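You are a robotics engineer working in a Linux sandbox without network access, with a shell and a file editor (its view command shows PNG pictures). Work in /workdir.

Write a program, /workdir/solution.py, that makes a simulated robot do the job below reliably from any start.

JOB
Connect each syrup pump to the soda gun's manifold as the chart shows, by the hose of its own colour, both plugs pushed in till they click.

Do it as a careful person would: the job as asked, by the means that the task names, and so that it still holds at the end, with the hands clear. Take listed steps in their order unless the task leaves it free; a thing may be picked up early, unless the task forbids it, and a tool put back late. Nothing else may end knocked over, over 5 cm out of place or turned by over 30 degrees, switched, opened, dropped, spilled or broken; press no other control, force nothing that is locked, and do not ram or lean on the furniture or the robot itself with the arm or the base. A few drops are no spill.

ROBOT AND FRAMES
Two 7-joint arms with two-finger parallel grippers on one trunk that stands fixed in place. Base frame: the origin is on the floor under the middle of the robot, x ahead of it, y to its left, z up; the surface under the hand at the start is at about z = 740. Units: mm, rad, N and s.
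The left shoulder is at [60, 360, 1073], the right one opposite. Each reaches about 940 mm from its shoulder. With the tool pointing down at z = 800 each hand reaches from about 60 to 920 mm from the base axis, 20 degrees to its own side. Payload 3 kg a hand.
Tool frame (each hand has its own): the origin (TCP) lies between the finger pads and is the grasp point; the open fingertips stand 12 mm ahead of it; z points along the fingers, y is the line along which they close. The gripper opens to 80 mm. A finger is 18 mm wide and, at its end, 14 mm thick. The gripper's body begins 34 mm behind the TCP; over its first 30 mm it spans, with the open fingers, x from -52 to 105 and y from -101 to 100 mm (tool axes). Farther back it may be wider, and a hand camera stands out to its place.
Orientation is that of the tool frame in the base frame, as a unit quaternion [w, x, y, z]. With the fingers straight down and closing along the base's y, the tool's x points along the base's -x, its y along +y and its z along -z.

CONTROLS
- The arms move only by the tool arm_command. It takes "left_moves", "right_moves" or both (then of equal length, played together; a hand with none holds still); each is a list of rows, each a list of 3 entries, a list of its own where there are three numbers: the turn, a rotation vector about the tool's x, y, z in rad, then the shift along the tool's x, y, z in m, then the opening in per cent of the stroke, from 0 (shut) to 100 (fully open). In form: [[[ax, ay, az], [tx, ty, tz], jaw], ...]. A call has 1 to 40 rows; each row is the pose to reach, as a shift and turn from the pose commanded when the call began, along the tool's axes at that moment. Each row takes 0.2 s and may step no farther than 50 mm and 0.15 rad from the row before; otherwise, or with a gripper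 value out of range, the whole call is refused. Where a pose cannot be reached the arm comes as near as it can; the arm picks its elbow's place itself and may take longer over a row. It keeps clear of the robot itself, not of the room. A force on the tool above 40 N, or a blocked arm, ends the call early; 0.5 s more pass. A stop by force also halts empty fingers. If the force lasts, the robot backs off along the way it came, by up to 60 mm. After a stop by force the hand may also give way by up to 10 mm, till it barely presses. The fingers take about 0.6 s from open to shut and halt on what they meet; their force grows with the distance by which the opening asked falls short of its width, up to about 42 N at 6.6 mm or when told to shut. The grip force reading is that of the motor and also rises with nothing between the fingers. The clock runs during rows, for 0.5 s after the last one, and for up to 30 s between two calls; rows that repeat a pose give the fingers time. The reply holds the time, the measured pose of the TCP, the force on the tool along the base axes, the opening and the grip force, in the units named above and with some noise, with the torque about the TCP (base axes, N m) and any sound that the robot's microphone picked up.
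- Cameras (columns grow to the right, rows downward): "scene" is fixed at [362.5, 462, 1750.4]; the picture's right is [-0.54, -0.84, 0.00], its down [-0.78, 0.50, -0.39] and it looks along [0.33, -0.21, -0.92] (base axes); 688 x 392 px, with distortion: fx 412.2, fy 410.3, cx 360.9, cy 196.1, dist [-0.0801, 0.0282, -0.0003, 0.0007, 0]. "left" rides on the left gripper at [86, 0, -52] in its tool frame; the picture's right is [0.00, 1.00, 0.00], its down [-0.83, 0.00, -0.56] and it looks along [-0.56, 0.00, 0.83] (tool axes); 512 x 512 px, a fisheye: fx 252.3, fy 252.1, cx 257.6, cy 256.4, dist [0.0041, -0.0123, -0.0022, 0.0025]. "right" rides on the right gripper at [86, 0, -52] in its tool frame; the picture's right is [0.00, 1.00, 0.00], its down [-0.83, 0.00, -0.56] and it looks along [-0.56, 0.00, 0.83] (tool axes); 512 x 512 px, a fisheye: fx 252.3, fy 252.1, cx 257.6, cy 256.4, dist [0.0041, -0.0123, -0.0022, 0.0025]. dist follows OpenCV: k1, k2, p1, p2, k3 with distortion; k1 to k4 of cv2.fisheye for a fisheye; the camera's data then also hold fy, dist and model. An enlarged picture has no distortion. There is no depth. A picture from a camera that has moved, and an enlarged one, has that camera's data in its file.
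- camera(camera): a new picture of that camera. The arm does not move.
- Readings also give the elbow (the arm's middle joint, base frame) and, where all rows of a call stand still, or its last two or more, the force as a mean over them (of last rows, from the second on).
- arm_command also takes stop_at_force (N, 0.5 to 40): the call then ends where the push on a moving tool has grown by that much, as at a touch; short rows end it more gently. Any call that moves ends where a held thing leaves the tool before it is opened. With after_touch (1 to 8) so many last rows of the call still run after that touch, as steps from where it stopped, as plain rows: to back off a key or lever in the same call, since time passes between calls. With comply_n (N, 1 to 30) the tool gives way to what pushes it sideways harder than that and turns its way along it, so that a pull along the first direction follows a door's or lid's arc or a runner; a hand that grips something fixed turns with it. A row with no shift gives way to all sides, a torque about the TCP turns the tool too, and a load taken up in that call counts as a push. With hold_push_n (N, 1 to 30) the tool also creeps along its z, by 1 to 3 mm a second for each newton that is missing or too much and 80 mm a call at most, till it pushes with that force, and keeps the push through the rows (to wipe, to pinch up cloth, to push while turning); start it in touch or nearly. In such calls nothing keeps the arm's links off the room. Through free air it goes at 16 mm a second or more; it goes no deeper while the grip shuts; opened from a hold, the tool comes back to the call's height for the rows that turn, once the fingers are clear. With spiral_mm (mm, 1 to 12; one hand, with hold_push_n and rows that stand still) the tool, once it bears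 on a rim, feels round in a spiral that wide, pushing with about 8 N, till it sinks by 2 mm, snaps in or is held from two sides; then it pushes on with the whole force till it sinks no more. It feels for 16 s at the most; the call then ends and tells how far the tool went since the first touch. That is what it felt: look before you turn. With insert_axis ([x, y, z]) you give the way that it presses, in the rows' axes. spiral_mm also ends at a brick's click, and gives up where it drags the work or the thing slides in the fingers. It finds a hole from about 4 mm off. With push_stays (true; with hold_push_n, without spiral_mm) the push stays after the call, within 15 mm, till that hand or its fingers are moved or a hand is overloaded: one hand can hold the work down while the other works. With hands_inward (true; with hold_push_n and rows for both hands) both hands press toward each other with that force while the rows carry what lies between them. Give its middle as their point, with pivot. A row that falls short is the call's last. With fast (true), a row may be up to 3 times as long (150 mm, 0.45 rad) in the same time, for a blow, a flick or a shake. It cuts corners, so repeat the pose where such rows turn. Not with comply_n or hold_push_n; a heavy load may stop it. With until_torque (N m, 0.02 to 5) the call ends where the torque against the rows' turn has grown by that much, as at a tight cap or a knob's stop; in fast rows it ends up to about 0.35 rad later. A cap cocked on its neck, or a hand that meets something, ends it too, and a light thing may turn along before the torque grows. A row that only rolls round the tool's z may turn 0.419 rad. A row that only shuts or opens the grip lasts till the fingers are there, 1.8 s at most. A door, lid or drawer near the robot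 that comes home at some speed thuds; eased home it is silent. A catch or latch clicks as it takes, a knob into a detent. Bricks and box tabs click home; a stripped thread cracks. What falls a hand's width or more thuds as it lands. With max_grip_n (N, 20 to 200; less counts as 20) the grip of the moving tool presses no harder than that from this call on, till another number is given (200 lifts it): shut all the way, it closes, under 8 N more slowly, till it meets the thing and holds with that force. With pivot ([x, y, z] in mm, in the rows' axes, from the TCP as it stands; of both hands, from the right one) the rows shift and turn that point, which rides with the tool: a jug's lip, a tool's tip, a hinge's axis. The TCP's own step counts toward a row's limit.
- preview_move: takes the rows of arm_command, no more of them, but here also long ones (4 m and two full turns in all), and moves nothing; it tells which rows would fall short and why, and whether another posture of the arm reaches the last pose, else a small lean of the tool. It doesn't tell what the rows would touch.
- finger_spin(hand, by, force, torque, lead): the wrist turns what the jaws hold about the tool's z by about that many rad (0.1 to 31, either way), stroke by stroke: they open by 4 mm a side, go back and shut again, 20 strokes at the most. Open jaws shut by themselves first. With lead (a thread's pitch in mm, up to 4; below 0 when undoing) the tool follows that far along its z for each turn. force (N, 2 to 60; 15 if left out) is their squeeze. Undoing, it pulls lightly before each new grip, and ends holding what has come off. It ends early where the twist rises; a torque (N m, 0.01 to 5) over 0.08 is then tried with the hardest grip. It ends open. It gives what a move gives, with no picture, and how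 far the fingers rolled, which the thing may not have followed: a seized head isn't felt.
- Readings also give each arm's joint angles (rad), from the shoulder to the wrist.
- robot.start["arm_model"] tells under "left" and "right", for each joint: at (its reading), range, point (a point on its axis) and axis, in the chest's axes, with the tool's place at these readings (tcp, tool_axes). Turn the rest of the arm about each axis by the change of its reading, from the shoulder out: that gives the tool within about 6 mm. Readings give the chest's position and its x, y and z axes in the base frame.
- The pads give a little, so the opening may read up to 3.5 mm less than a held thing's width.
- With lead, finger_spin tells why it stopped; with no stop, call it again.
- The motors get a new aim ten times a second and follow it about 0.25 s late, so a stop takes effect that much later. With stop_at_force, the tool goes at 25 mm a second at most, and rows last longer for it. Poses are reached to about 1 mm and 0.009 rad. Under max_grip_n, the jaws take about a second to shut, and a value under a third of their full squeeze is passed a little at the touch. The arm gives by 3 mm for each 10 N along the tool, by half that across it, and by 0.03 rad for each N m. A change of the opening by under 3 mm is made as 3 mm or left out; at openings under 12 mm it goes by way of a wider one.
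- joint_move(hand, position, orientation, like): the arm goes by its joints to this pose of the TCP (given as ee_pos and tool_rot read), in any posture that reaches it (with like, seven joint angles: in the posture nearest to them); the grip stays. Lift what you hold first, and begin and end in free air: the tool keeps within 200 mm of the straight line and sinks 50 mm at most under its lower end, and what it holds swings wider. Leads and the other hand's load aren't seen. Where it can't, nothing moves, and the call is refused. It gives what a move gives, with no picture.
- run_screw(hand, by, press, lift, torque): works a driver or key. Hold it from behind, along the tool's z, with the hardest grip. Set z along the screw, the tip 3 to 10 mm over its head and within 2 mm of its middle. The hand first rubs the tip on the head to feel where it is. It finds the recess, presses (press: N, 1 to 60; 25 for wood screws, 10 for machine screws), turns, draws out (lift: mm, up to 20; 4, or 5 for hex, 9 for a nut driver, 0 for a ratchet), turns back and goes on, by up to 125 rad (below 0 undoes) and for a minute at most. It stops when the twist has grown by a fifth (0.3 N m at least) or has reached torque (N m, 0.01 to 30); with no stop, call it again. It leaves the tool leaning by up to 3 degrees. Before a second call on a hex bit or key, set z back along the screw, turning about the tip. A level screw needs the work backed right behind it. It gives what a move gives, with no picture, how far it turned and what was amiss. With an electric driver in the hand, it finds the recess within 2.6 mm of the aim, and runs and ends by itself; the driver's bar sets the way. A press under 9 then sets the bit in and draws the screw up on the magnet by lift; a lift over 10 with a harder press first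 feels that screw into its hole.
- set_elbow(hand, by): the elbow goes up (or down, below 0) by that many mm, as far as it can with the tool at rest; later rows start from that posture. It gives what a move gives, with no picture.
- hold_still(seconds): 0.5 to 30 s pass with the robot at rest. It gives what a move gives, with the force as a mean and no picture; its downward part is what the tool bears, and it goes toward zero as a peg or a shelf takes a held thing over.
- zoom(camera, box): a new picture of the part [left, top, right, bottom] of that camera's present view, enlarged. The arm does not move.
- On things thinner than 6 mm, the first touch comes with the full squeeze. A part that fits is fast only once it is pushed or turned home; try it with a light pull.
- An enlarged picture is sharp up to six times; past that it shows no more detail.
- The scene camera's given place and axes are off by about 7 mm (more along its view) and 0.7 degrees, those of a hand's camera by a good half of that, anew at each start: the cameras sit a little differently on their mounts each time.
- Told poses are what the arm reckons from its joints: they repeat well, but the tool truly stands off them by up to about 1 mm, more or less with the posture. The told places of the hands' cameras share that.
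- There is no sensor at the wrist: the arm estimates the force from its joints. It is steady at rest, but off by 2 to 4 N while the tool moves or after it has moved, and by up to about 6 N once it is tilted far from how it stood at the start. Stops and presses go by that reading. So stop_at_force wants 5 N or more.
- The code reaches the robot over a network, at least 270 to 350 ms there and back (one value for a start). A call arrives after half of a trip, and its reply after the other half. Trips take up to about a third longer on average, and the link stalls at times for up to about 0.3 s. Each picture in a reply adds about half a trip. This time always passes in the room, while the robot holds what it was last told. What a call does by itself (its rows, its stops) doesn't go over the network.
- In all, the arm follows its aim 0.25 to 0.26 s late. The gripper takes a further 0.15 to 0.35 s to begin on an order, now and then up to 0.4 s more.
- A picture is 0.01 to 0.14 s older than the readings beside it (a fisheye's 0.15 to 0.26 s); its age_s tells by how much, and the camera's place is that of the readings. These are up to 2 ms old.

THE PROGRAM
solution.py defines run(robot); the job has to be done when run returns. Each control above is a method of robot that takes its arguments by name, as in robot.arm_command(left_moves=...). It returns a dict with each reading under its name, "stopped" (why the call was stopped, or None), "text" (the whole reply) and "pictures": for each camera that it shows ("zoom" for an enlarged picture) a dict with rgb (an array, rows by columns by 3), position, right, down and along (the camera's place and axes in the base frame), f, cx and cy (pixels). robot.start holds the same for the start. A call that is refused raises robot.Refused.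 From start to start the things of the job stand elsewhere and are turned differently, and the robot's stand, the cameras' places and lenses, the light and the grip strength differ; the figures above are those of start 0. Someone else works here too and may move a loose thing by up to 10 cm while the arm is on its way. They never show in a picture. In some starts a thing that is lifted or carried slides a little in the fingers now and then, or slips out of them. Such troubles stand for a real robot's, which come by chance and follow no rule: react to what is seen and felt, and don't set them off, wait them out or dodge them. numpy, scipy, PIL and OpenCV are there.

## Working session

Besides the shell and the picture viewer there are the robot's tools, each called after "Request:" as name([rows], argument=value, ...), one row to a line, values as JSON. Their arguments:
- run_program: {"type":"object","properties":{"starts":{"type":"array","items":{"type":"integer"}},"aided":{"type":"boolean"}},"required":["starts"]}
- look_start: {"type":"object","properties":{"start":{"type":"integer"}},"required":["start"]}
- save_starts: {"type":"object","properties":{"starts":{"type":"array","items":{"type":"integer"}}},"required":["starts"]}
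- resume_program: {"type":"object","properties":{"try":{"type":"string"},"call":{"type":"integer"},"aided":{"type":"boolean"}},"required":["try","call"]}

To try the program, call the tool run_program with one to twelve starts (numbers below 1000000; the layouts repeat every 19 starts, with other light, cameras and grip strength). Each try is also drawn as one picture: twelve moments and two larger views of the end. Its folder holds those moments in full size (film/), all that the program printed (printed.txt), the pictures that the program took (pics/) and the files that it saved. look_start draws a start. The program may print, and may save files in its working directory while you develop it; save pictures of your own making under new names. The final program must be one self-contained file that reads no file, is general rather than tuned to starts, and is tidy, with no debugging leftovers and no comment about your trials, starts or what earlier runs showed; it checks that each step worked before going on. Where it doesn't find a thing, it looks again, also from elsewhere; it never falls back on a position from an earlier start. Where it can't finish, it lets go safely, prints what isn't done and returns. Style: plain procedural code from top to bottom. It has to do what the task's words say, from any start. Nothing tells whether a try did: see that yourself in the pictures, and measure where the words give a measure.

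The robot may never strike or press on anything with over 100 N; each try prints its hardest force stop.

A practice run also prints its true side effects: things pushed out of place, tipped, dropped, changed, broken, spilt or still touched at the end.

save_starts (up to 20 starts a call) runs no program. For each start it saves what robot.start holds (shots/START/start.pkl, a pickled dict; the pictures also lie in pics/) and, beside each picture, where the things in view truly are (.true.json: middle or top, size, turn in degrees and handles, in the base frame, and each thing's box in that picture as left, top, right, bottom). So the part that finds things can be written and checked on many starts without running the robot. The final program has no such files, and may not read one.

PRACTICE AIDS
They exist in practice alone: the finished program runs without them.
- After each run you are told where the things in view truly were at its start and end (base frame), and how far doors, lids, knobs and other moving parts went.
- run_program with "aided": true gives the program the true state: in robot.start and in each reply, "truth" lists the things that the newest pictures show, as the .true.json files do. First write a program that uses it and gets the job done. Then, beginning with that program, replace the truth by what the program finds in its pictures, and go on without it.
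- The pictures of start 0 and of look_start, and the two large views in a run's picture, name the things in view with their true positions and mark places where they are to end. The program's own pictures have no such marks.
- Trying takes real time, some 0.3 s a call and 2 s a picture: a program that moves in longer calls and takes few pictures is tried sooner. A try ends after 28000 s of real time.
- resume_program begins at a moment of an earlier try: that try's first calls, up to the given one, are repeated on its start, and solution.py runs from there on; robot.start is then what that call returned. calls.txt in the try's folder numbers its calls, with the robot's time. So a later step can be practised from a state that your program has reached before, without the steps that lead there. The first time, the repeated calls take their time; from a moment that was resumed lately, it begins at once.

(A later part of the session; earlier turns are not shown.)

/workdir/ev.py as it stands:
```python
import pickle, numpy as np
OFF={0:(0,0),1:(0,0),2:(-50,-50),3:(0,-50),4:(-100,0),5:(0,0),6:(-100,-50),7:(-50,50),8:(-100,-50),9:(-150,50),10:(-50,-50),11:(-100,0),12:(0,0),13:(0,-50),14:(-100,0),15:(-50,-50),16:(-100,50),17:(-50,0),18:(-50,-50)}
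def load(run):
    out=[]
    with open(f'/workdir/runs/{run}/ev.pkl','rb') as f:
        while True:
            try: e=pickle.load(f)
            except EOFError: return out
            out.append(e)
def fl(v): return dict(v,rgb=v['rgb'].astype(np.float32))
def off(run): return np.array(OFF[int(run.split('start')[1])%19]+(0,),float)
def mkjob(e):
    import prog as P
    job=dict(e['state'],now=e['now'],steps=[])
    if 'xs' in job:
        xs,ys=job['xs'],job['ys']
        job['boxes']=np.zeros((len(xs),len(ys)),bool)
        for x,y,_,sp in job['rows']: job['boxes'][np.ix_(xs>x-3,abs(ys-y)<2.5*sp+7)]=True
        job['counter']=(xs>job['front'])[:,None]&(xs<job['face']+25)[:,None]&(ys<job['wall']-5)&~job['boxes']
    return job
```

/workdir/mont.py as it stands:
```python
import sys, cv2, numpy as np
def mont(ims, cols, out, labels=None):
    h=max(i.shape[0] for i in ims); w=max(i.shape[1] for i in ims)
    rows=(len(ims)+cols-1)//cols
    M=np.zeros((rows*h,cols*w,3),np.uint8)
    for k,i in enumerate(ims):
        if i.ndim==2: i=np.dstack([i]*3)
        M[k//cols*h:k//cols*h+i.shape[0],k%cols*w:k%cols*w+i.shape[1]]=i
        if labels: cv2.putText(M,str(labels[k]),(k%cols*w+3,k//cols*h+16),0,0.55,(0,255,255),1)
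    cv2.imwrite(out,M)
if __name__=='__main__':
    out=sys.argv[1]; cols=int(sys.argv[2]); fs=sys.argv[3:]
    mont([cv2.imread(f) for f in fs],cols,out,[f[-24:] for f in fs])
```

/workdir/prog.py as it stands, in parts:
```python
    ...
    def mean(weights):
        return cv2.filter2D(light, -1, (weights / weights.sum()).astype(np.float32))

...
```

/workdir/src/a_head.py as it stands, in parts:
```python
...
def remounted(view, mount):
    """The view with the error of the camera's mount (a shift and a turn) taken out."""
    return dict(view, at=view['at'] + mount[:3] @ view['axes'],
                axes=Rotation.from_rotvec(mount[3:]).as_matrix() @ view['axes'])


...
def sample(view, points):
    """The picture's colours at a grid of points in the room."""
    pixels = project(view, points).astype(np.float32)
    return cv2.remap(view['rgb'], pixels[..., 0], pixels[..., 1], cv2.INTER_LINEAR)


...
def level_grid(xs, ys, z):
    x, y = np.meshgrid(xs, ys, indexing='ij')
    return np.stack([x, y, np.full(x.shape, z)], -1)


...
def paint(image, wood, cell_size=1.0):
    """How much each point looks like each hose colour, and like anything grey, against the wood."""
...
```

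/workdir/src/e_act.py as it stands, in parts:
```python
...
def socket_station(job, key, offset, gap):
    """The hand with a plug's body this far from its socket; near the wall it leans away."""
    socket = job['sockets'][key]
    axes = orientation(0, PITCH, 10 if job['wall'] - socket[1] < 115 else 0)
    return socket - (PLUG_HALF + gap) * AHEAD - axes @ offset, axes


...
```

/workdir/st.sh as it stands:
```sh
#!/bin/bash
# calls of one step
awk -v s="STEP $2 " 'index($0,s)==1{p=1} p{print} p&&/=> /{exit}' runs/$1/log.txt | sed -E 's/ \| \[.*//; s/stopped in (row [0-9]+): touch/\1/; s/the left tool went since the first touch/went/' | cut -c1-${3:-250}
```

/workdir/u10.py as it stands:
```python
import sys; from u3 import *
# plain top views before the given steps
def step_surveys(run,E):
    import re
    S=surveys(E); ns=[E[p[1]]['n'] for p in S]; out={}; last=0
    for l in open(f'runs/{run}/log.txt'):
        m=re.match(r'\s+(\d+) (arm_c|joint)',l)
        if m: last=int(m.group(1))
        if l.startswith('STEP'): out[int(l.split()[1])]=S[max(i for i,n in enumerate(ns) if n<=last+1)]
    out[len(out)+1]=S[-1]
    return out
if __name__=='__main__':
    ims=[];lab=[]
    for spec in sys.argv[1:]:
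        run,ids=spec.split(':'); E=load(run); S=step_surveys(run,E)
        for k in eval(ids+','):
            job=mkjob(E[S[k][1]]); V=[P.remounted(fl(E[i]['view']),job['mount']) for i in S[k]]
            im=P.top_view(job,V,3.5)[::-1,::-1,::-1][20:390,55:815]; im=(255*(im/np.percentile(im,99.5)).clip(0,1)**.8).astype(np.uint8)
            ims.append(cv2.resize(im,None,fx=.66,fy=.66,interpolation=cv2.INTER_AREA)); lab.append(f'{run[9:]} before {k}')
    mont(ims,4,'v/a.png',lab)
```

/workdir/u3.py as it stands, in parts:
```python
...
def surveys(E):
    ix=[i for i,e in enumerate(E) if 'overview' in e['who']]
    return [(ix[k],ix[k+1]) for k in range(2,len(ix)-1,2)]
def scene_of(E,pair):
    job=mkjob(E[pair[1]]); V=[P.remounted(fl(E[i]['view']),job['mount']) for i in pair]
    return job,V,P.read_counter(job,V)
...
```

View /workdir/v/a.png

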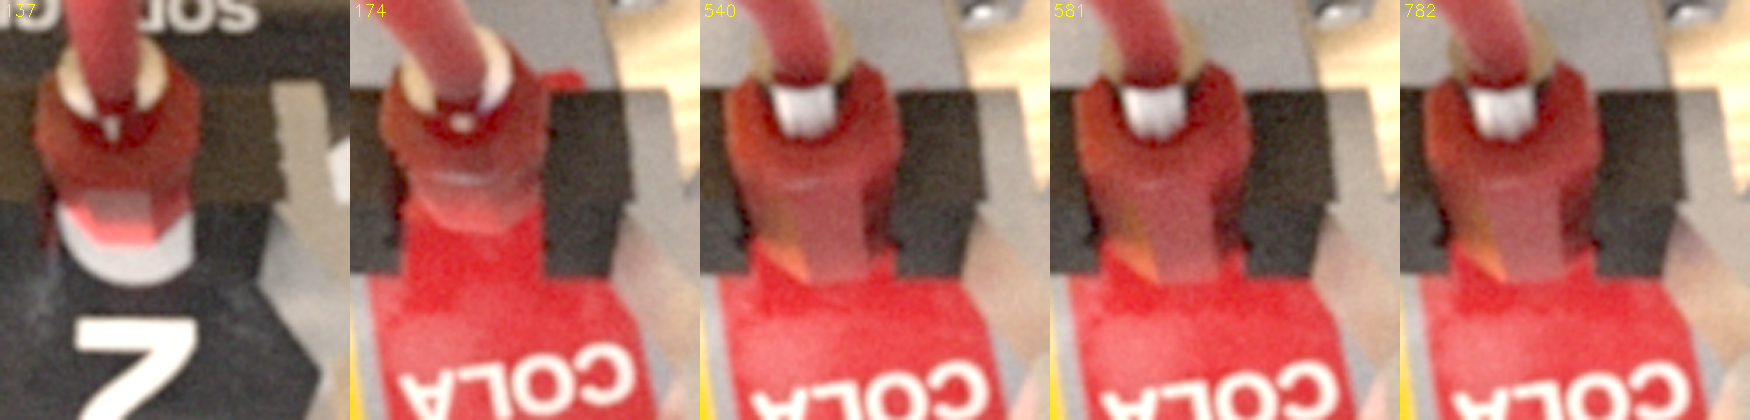

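```bash
cd /workdir && cat > u13.py <<'E'
import re,sys,glob,numpy as np, prog as P
from ev import *
# first approach of every connect: gap at first stop, spiral travel, lateral test travel
for d in sorted(glob.glob('runs/'+sys.argv[1]+'*')):
    st=load(d[5:])[-1]['state']; L=open(d+'/log.txt').read().split('\n'); out=[]
    for i,l in enumerate(L):
        if l.startswith('STEP'): w=l.split(); kind=w[2]; nm=w[3][:2]
        if l.startswith('   offset [') and kind=='connect':
            o=np.array(eval(l[10:])); key=[c for c in P.COLOURS if c[0]==nm[0]][0],int(nm[1])
            at,ax=P.socket_station(st,key,o,0); s=nm+':'
            for m in L[i+1:i+9]:
                q=re.match(r'\s+\d+ arm_c (\[\d+\])? ?t [\d.]+ (\[.*?\]) F (\[.*?\])',m)
                if 'caught' in m: s+=m.split()[1][0]; break
                if not q: continue
                p=np.array(eval(q[2]))
                if q[1]=='[10]':
                    if s[-1]!=':': break
                    s+=f'{at[0]-p[0]:.0f}'; p0=p
                if q[1]=='[5]': s+=f"~{at[0]-p[0]:.0f}({p[1]-at[1]:+.0f}{p[2]-at[2]:+.0f}){'' if 'sank' in m else 'X'}"
            out.append(s)
    print(d[14:],' '.join(out))
E
python3 u13.py 013
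```

```text
114 g0:12~5(-0+0)T g1:5F r1:5F r0:6F r1:5T w1:2T b1:10~3(+0+1)T w0:5F w0:7T b0:5T y0:4T y1:8F
115 g0:5F g1:12~4(+1+1)T r0:6F r1:5F r1:12~5(+0+0)T b1:5T b0:5F w1:3F w0:7F y0:12~5(+1+1)T y1:9~2(+0+1)T
116 g1:5T g0:6T r1:3T r0:5T w0:5T w1:3F b1:3T b0:6T y0:12~5(-0+1)T y1:3T
117 g0:5F g0:4T g1:4T r0:4T r1:5F w1:4F w0:4T b1:4F b0:5T y0:4T y1:1F y1:8F
118 b0:5T b1:5T r1:6T y0:4T y1:4T g1:5T g0:5F w1:6T w0:4T
121 g1:4T g0:6T r0:7F r0:5T r1:4T w1:1T w0:6T b1:5T b0:6F y0:5F y1:4T
126 g0:4T g1:4T r0:12~5(-1+1)T r1:6T w1:6T w0:7T b0:6T b1:6T y0:5T y1:4F y1:5T
127 g0:4T g1:4T w0:5T w1:1T r0:3T r1:4F b0:4F b1:3T y0:3F y1:3F
128 g1:7T g0:9~6(-1+2)T r1:7T r0:6T b1:14~6(-1+1)T b0:12~7(-1+1)T w1:11~3(-0+1)T w0:8F y0:6T y1:6T
129 r0:4T r1:5F g1:6T g0:5F w1:3T w0:6F b0:6T b1:12~5(-0+1)T y0:6T y1:6T
131 g1:12~7(-1-0)F g1:7F g1:6T g0:6F b1:7T r1:6F g0:8T b0:6F r0:5T r1:11~4(+0+1)F r1:11~3(+1+1)T w0:5F w1:5T y0:4T y1:11~3(+1+1)F
132 w1:11~3(+2-0)F w0:4T g1:10~3(+1-1)T g0:6T r1:9F r1:3T r0:4T b0:6T b1:4T y0:6F y1:2T
```

```bash
cd /workdir && python3 - <<'E'
from ev import *
E=load('013_start126'); last=None
for e in E:
    for t in e['truth'] or []:
        if 'green hose plug' in t['name']:
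            m=t.get('middle') or t.get('top')
            if m[1]>400 and m[2]>780:
                s=str(np.round(m,1).tolist())
                if s!=last: print(e['n'],s,end='; '); last=s
print(); print([t for t in E[-1]['truth'] if 'green' in t['name']][:2])
E
./sl2.sh 013_start126 0 40 | cut -c1-150;  n=$(./sl2.sh 013_start126 | grep "connect g0" | cut -d' ' -f1); ./st.sh 013_start126 $n | grep -A12 offset | cut -c1-150; grep -B3 "its limit" runs/013_start127/log.txt | cut -c1-220
```

```text
 > r0(38,497,81) r1(132,3,-98) y0(284,424,88) y1(303,-78,-92) g0(118,559,105) g1(71,65,-96) b0(250,445,90) b1(245,-56,-91) w0(191,468,90) w1(193,-34,-
1 shift w0(191,468,91) [[0,0,0,0],w0(244,508,102)] > w0(243,507,102) w1(192,9,-86)
2 shift w1(192,9,-86) [[0,0,0,0],w1(208,9,-90)] > w1(207,7,-89)
3 rake g0(117,559,106) [[697.8,502,755.9],[620.7,502,755.9]] > g0(197,548,116) g1(63,75,-90)
4 shift r1(132,3,-98) [[0,0,0,0],r1(164,3,-106)] > r0(40,487,78) r1(163,1,-106)
5 rake r0(40,487,78) [[743.8,428,755.9],[635.2,428,755.9]] > r0(161,489,97) r1(164,-4,-107) g0(197,557,100) g1(58,75,-79)
6 rake g1(58,75,-79) [[731,118,755.9],[668,118,755.9]] > g0(208,563,107) g1(121,73,-91)
7 connect g0(208,563,107) > g1(122,26,-71) -g0
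8 connect g1(122,26,-71) > -g1
9 connect r0(161,489,100) > r1(186,118,-81) -r0
10 shift r1(186,118,-81) [[0,0,0,6.5],r1(168,115,-76)] > r1(167,115,-79)
11 connect r1(167,115,-79) > -r1
12 connect w1(207,7,-89) > w0(238,515,92) -w1
13 connect w0(238,515,92) > -w0
14 slide y1(303,-77,-91) [[477.2,40,753],[-1.2,-30,-0]] > y0(286,395,85) y1(307,-107,-92)
15 connect b0(250,444,90) > b1(259,10,-97) -b0
16 connect b1(259,10,-97) > -b1
17 connect y0(286,394,86) > y1(311,114,-106) -y0
18 connect y1(311,114,-106) FAILED
19 connect y1(310,116,-106) > -y1
   offset [-0.8, -0.0, 8.1]
   142 arm_c  t 301.9 [737.1, 420.1, 795.8] F [1.1, -0.8, 1.2] o 15.8 elb 371 
   143 arm_c [10] t 305.4 [757.3, 420.1, 795.9] F [0.7, -1.2, -1.1] o 15.8 elb 367 ['row 13']
   144 arm_c  t 306.5 [757.3, 420.1, 795.8] F [6.9, -1.4, -2.0] o 15.8 elb 368 
   145 arm_c [7] t 308.7 [756.3, 420.8, 795.7] F [-0.2, -1.2, 0.8] o 15.8 elb 370 ['row 6']
   146 arm_c  t 309.8 [756.2, 420.5, 795.7] F [3.1, -1.5, -0.3] o 15.8 elb 369 
   caught True
   147 arm_c [28] t 312.3 [762.2, 420.5, 795.7] F [3.1, -2.1, -1.3] o 15.8 elb 367 ['heard: snap', 'row 8']
   push True gap -0.6
   148 arm_c  t 314.0 [761.3, 420.2, 795.6] F [-1.7, -1.9, -0.8] o 23.7 elb 368 
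   149 arm_c  t 316.0 [690.5, 420.3, 916.5] F [0.2, -1.2, 1.6] o 23.7 elb 363 
  => OK
   385 arm_c  t 891.6 [750.9, 413.7, 790.2] F [0.8, -2.4, -0.7] o 15.7 elb 351  | [0.06, 0.76, -0.12, 1.85, 0.4, 0.18, -0.37]
   caught True
   386 arm_c [28] t 893.9 [753.9, 413.8, 790.2] F [-3.1, -1.7, -0.4] o 15.7 elb 351 ['stopped in row 7: touch'] | [0.07, 0.77, -0.12, 1.83, 0.39, 0.21, -0.36]
   387 arm_c [35] t 896.5 [756.6, 414.0, 790.1] F [-3.4, -0.5, 0.9] o 15.7 elb 350 ['stopped in row 9: the force on the tool passed its limit at 42 N (the readings are from after the stop)'] | [0.08, 0.78, -0.13, 1.82, 0Traceback (most recent call last):
  File "<stdin>", line 7, in <module>
TypeError: 'NoneType' object is not subscriptable
```

```bash
cd /workdir && python3 u10.py 013_start118:1,6,7,8,10,12,13,16,23,24,29,30,31,33 013_start127:19 013_start126:20
```

```text
(no output)
```

View /workdir/v/a.png

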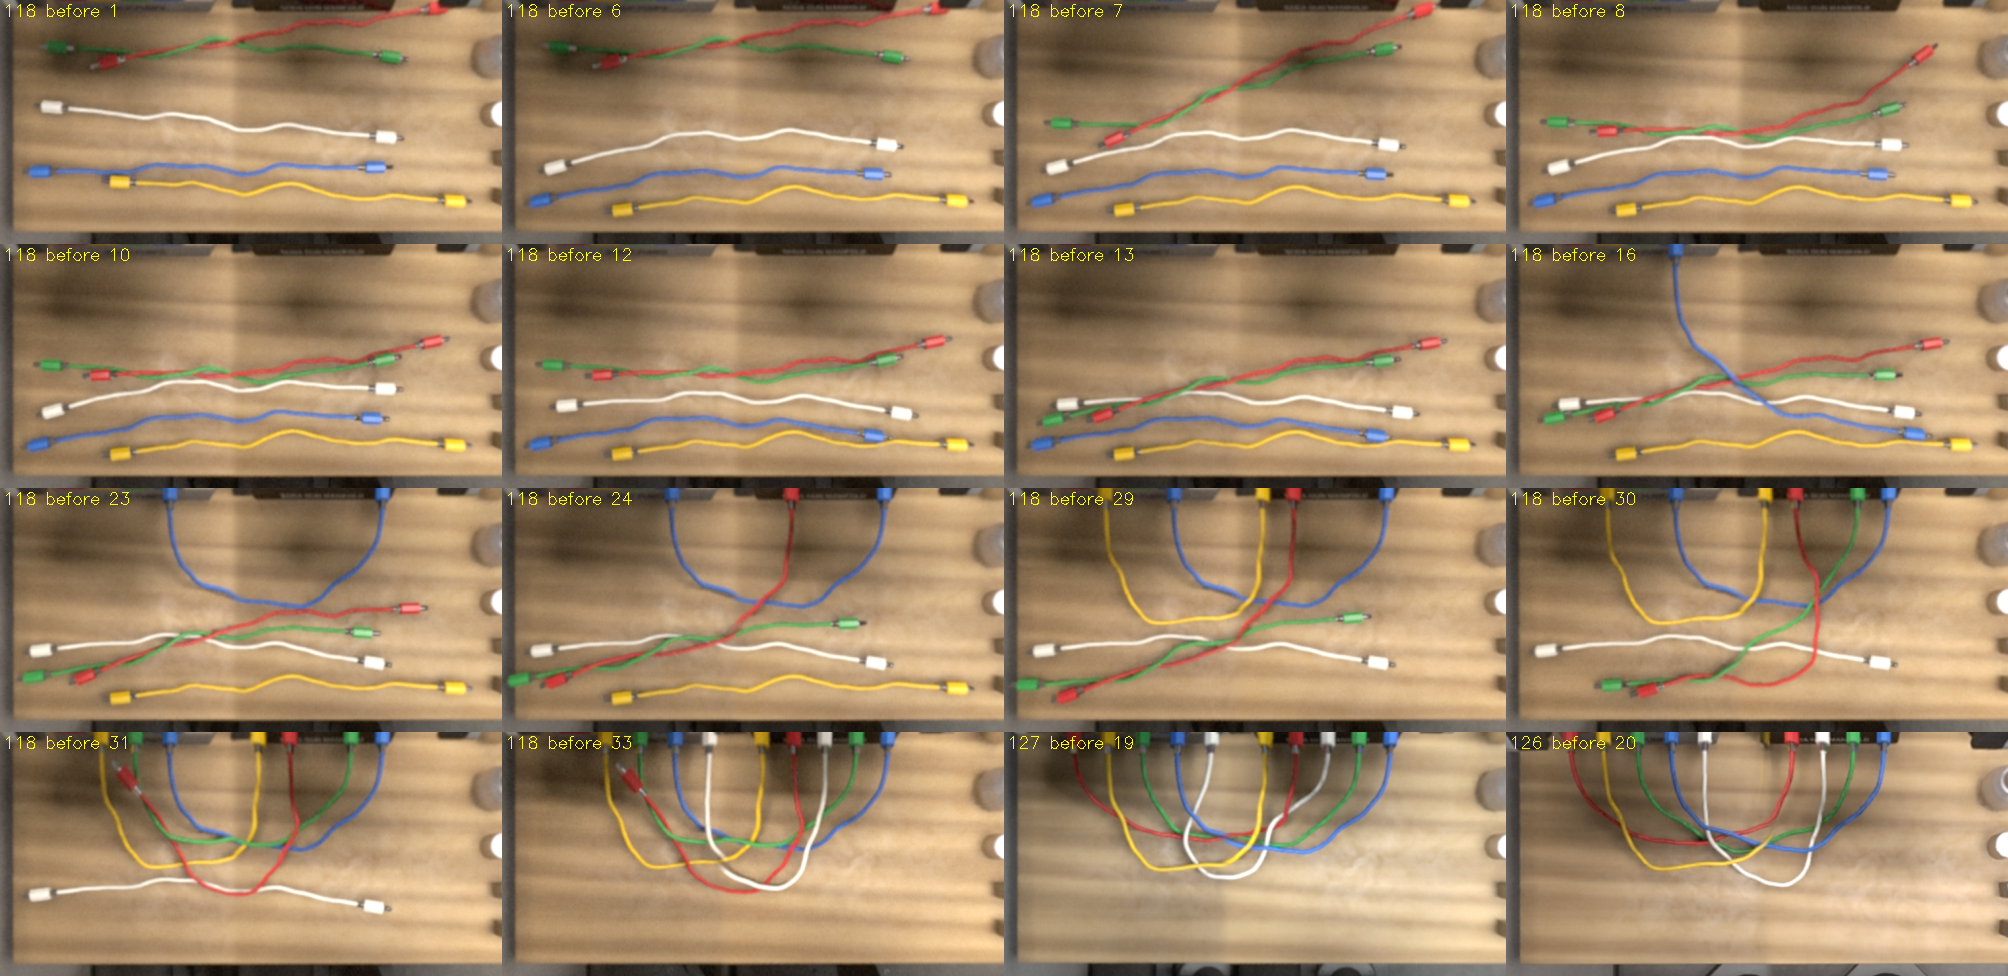

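```bash
cd /workdir && python3 - <<'E'
from u10 import *
run='013_start118'; E=load(run); S=step_surveys(run,E); ims=[];lab=[]
for k,d0 in ((1,-15),(10,115)):
    job,V,sc=scene_of(E,S[k]); print(k,sc['covered by'])
    xs=job['face']-d0-np.arange(0,110,.36); ys=np.arange(580,-60,-.36)
    G=P.level_grid(xs,ys,job['table']+5)
    V.sort(key=lambda v:-v['at'][1]); im=np.where((ys>300)[None,:,None],P.sample(V[0],G),P.sample(V[1],G))[:,:,::-1]
    ims.append((255*(im/np.percentile(im,99.5)).clip(0,1)**.7).astype(np.uint8)); lab.append(k)
mont(ims,1,'v/a.png',lab)
print(E[-1]['truth'][1])
E
./sl2.sh 011_start4 | cut -c1-170
```

```text
1 {'red': {'green'}, 'yellow': set(), 'green': {'red'}, 'blue': set(), 'white': set()}
10 {'red': {'green'}, 'yellow': set(), 'green': {'red'}, 'blue': set(), 'white': set()}
{'name': 'red hose plug', 'centre': [609.0, 431.0, 793.0], 'size': [17.0, 17.0, 52.0], 'yaw': -50.0, 'tilt': 104, 'foot_top_z': [776.0, 809.0]}
 > r0(77,459,102) r1(-2,-35,-90) y0(256,442,88) y1(283,-60,-92) g0(55,533,85) g1(69,35,-98) b0(241,559,91) b1(233,58,-90) w0(144,542,85) w1(188,41,-96) > r1(16,81,-86) > 
1 shift y0(256,442,87) [[0,0,0,6.5],y0(307,442,100)] > r1(-3,-35,-90) y0(308,442,100)
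2 shift b0(240,558,92) [[20,0,0,0],b0(284,558,103)] > b0(284,559,102)
3 shift b1(233,62,-90) [[0,0,0,0],b1(250,62,-94)] > b1(249,61,-95)
4 shift w0(144,542,84) [[20,0,0,0],w0(244,542,110)] > w0(246,543,108) w1(186,49,-93)
5 shift w1(186,49,-93) [[0,0,0,0],w1(210,29,-99)] > w0(237,527,100) w1(209,29,-97)
6 rake r0(77,459,104) [[628.2,425,756.3],[507.6,425,756.3]] > r0(198,458,111) r1(0,-2,-68) g0(178,535,87) g1(56,56,-75)
7 rake g1(56,56,-75) [[643,111,756.3],[516.4,111,756.3]] > r0(191,481,99) r1(115,-12,-70) g0(182,555,92) g1(172,55,-84)
8 shift r1(115,-12,-70) [[0,0,0,0],r1(130,-12,-74)] > r1(131,-13,-75)
9 shift y1(283,-57,-93) [[0,0,0,0],y1(307,-57,-100)] > y1(305,-57,-100)
10 shift b1(249,62,-94) [[0,0,0,0],b1(284,62,-103)] > b1(281,60,-98)
11 shift w1(209,29,-99) [[0,0,0,0],w1(244,29,-108)] > w1(244,29,-107)
12 shift r0(191,484,96) [[20,0,0,3.4],r0(142,484,83)] > r0(143,482,84)
13 shift r0(143,482,84) [[0,0,0,6.5],r0(134,502,82)] > r0(134,502,83) r1(138,3,-88) g0(174,576,97) g1(174,77,-96)
14 shift r0(134,502,83) [[0,0,7,0],r0(130,522,82)] > r0(130,521,83) r1(140,21,-89) g0(173,593,98) g1(171,94,-96)
15 connect r0(130,521,83) > r1(146,96,-80) g0(194,594,81) g1(171,97,-86) -r0
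16 rake g1(171,97,-86) [[535,157,756.3],[493,157,756.3]] > r1(194,95,-95) g0(193,594,90) g1(213,99,-97)
17 rake g1(213,99,-97) [[494.4,137,756.3],[457.4,137,756.3]] > r1(229,101,-105) g0(189,594,98) g1(247,107,-106) w1(270,32,-99)
18 rake g1(247,107,-106) [[477.4,157,756.3],[435.4,157,756.3]] > r1(244,106,-103) g0(183,594,102) g1(263,111,-102) b1(287,60,-94) w1(274,32,-88)
19 rake g1(263,111,-102) [[464,193,756.3],[431,193,756.3]] > g0(174,594,101)
20 rake g1(265,111,-98) [[459.8,155,756.3],[411.8,155,756.3]] > r1(270,117,-106) y1(312,-57,-81) g0(165,593,97) g1(289,119,-107) b1(313,62,-89) w1(298,34,-85)
21 rake g1(289,119,-107) [[438.6,163,756.3],[390.6,163,756.3]] > r1(290,124,-108) y0(304,444,87) g0(158,593,93) g1(329,138,-104) w0(230,528,88) w1(304,35,-85)
22 shift r1(290,124,-108) [[0,0,0,6.5],r1(268,124,-103)] > r1(268,123,-99)
23 connect r1(268,123,-99) > g0(139,574,90) g1(317,130,-135) -r1
24 shift g0(139,574,90) [[20,0,0,0],g0(164,574,96)] > g0(162,573,101)
25 shift g1(316,130,-136) [[0,0,0,6.5],g1(264,130,-126)] > g0(157,593,98) g1(263,132,-129)
26 connect g1(263,132,-129) > g0(141,517,88) -g1
27 shift g0(141,517,88) [[0,-12,0,4.7],g0(164,517,94)] > g0(165,514,97)
28 connect g0(165,514,97) > -g0
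29 connect b0(277,562,95) > y0(304,441,82) y1(319,-58,-81) b1(314,30,-99) w0(231,498,87) w1(294,-1,-96) -b0
30 shift b1(314,30,-99) [[20,0,-7,6.8],b1(252,30,-84)] > b1(252,32,-84) w1(302,2,-103)
31 connect b1(252,32,-84) > -b1
32 connect w1(302,2,-102) nogrip FAILED
33 shift w1(302,2,-102) [[0,0,0,6.5],w1(288,2,-99)] > w1(289,-1,-99)
34 connect w1(289,-1,-99) > w0(233,510,87) -w1
35 connect w0(233,510,87) > -w0
36 connect y0(303,441,82) > y1(326,122,-109) -y0
37 connect y1(326,122,-109) > -y1
```

View /workdir/v/a.png

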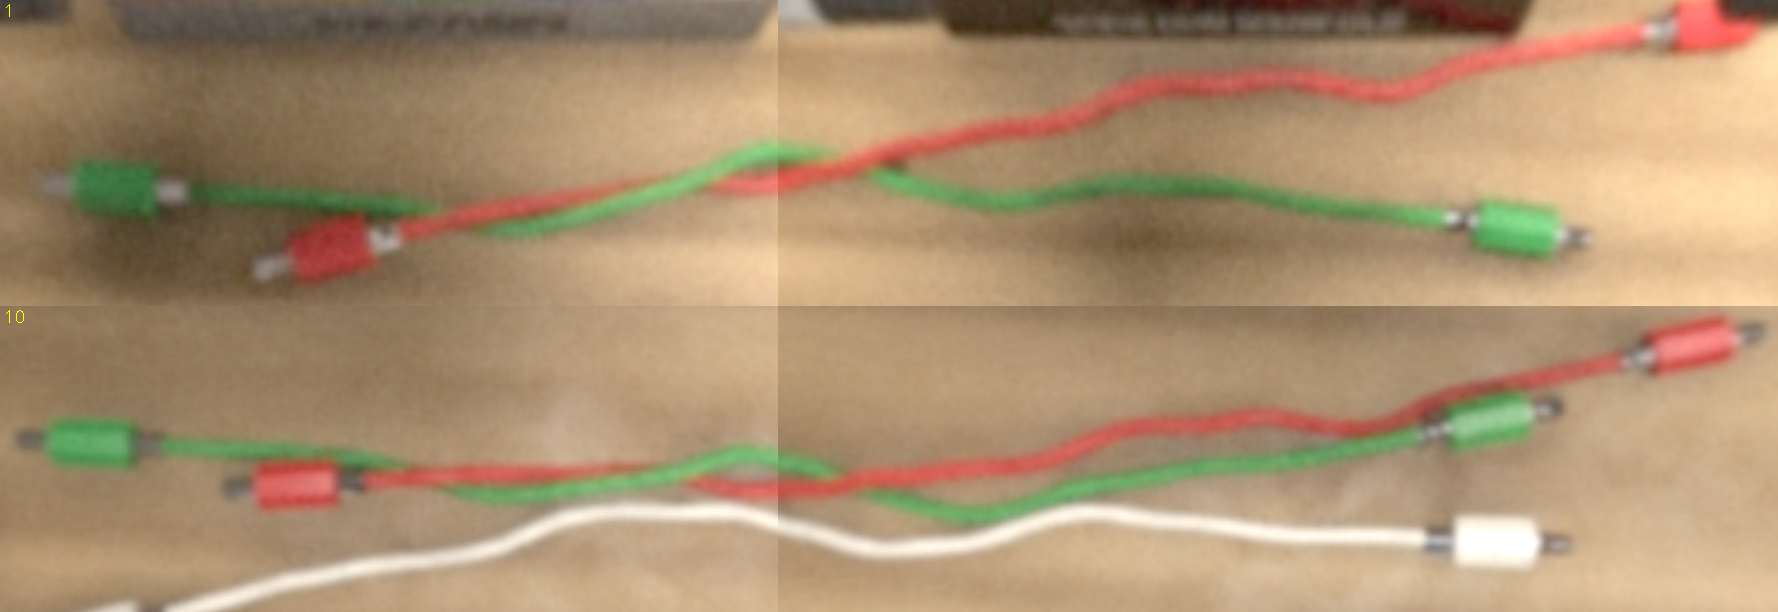

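```bash
cd /workdir && cat > u14.py <<'E'
from u3 import *; import glob, collections
def seat(job,views,key):
    s=job['sockets'][key]; out=[]
    G=P.level_grid(s[0]+np.arange(-70,10.),s[1]+np.arange(-40,41.),s[2]+5)
    for v in views:
        sh=P.paint(P.sample(v,G),job['wood'])[key[0]]
        out.append((sh[44:58,35:46].mean(), sh[14:28,32:49].sum(1).mean()/7))
    return out[int(np.argmin([abs(v['at'][1]-s[1]) for v in views]))]
R=collections.defaultdict(list)
for d in sorted(glob.glob('runs/013*')+glob.glob('runs/012*10[0-6]')):
    E=load(d[5:])
    for pair in surveys(E)[::2]:
        job=mkjob(E[pair[1]]); V=[P.remounted(fl(E[i]['view']),job['mount']) for i in pair]
        for key in job['sockets']: R[key,key in job['plugged']].append(seat(job,V,key))
for key in job['sockets']:
    a,b=np.array(R[key,True]),np.array(R[key,False])
    print(key,len(a),'in: body',np.percentile(a[:,0],[0,5,50]).round(2),'hose',np.percentile(a[:,1],[0,5,50]).round(2),' out: body',np.percentile(b[:,0],[50,95,100]).round(2),'hose',np.percentile(b[:,1],[50,95,100]).round(2))
E
python3 u14.py
```

```text
('red', 0) 102 in: body [0.16 0.24 1.  ] hose [0.9  1.   1.08]  out: body [0.19 0.25 0.31] hose [0. 0. 0.]
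('red', 1) 88 in: body [1. 1. 1.] hose [0.82 0.93 1.12]  out: body [0.   0.   0.01] hose [0.   0.   1.46]
('yellow', 0) 25 in: body [1. 1. 1.] hose [1.14 1.2  1.28]  out: body [0.18 0.28 0.32] hose [0.   0.   0.01]
('yellow', 1) 31 in: body [0.08 0.21 1.  ] hose [0.89 0.95 1.19]  out: body [0. 0. 0.] hose [0. 0. 0.]
('green', 0) 137 in: body [1. 1. 1.] hose [0.62 0.69 0.78]  out: body [0.15 0.22 0.25] hose [0.   0.   0.09]
('green', 1) 130 in: body [1. 1. 1.] hose [0.71 0.75 0.86]  out: body [0.   0.   0.02] hose [0.   0.89 0.98]
('blue', 0) 58 in: body [1. 1. 1.] hose [0.55 0.61 0.79]  out: body [0.14 0.22 0.29] hose [0. 0. 0.]
('blue', 1) 64 in: body [1. 1. 1.] hose [0.68 0.72 0.81]  out: body [0. 0. 0.] hose [0. 0. 0.]
('white', 0) 74 in: body [0.72 0.86 1.  ] hose [0.69 0.71 0.81]  out: body [0.05 0.12 0.18] hose [0. 0. 0.]
('white', 1) 75 in: body [0.96 0.99 1.  ] hose [0.67 0.72 0.83]  out: body [0.04 0.07 0.08] hose [0. 0. 0.]
```

```bash
cd /workdir && sed -i 's/    return out\[int.*/    return max(out)/' u14.py && python3 u14.py
```

```text
('red', 0) 102 in: body [1. 1. 1.] hose [0.74 0.97 1.09]  out: body [0.19 0.25 0.31] hose [0. 0. 0.]
('red', 1) 88 in: body [1. 1. 1.] hose [0.9  0.96 1.14]  out: body [0.   0.   0.53] hose [0.   0.   0.44]
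('yellow', 0) 25 in: body [1. 1. 1.] hose [1.1  1.21 1.3 ]  out: body [0.18 0.28 0.32] hose [0.   0.   0.01]
('yellow', 1) 31 in: body [0.08 0.21 1.  ] hose [1.03 1.05 1.21]  out: body [0. 0. 0.] hose [0. 0. 0.]
('green', 0) 137 in: body [1. 1. 1.] hose [0.65 0.7  0.8 ]  out: body [0.15 0.22 0.25] hose [0.   0.   0.09]
('green', 1) 130 in: body [1. 1. 1.] hose [0.71 0.75 0.86]  out: body [0.   0.   0.02] hose [0.   0.95 1.07]
('blue', 0) 58 in: body [1. 1. 1.] hose [0.67 0.69 0.9 ]  out: body [0.14 0.22 0.29] hose [0. 0. 0.]
('blue', 1) 64 in: body [1. 1. 1.] hose [0.68 0.72 0.81]  out: body [0. 0. 0.] hose [0. 0. 0.]
('white', 0) 74 in: body [1. 1. 1.] hose [0.69 0.75 1.  ]  out: body [0.09 0.17 0.25] hose [0. 0. 0.]
('white', 1) 75 in: body [1. 1. 1.] hose [0.65 0.8  0.97]  out: body [0.04 0.07 0.08] hose [0.   0.   1.62]
```

```bash
cd /workdir && cat > u15.py <<'E'
from u3 import *; import glob
ims=[]
for d in sorted(glob.glob('runs/013*')+glob.glob('runs/012*10[0-6]')):
    E=load(d[5:]); pair=surveys(E)[-1]; job=mkjob(E[pair[1]]); V=[P.remounted(fl(E[i]['view']),job['mount']) for i in pair]
    key=('yellow',1); s=job['sockets'][key]; G=P.level_grid(s[0]+np.arange(-70,10.),s[1]+np.arange(-40,41.),s[2]+5)
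    o=[P.paint(P.sample(v,G),job['wood'])['yellow'][44:58,35:46].mean() for v in V]
    if max(o)<.7:
        print(d,o)
        for v in V: ims.append(cv2.resize(P.sample(v,G)[::-1,::-1,::-1].clip(0,255).astype(np.uint8),None,fx=2,fy=2))
mont(ims[:8],8,'v/a.png',range(8))
E
python3 u15.py
```

```text
runs/012_start100 [np.float32(0.42736202), np.float32(0.23648596)]
runs/012_start101 [np.float32(0.46763483), np.float32(0.11674477)]
runs/013_start115 [np.float32(0.0), np.float32(0.0)]
runs/013_start121 [np.float32(0.6924034), np.float32(0.691686)]
```

View /workdir/v/a.png

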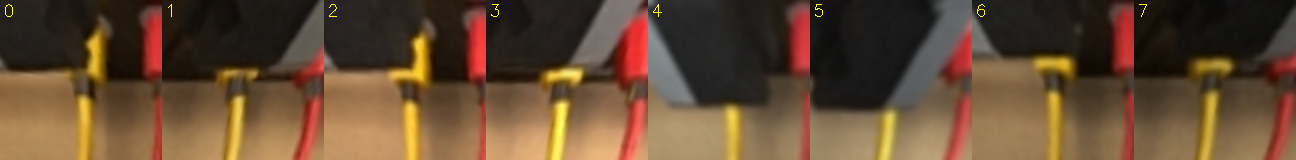

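```bash
cd /workdir && python3 - <<'E'
from ev import *
E=load('013_start126'); last=None
for e in E:
    for t in e['truth'] or []:
        if 'green hose plug' in t['name']:
            m=t['centre']
            if m[1]>400 and m[2]>780:
                s=str(np.round(m,1).tolist())+str((t['yaw'],t.get('tilt')))
                if s!=last: print(e['n'],s,end='; '); last=s
import glob,collections
C=collections.Counter()
for d in glob.glob('runs/01[123]*'):
    E=load(d[5:]); o=off(d[5:])
    for t in E[-1]['truth'] or []:
        if 'plug' in t['name'] and t['centre'][2]>785: C[round(t['centre'][0]-o[0]),t.get('tilt')]+=1
print(); print(sorted(C.items()))
E
```

```text
153 [766.0, 420.0, 789.0](90.0, 92); 194 [766.0, 420.0, 789.0](91.0, 92); 232 [766.0, 420.0, 789.0](91.0, 91); 
[((709, 104), 1), ((766, 91), 1), ((767, 90), 1), ((767, 91), 6), ((767, 92), 1), ((768, 88), 1), ((768, 89), 12), ((768, 90), 155), ((768, 91), 123), ((768, 92), 11)]
```

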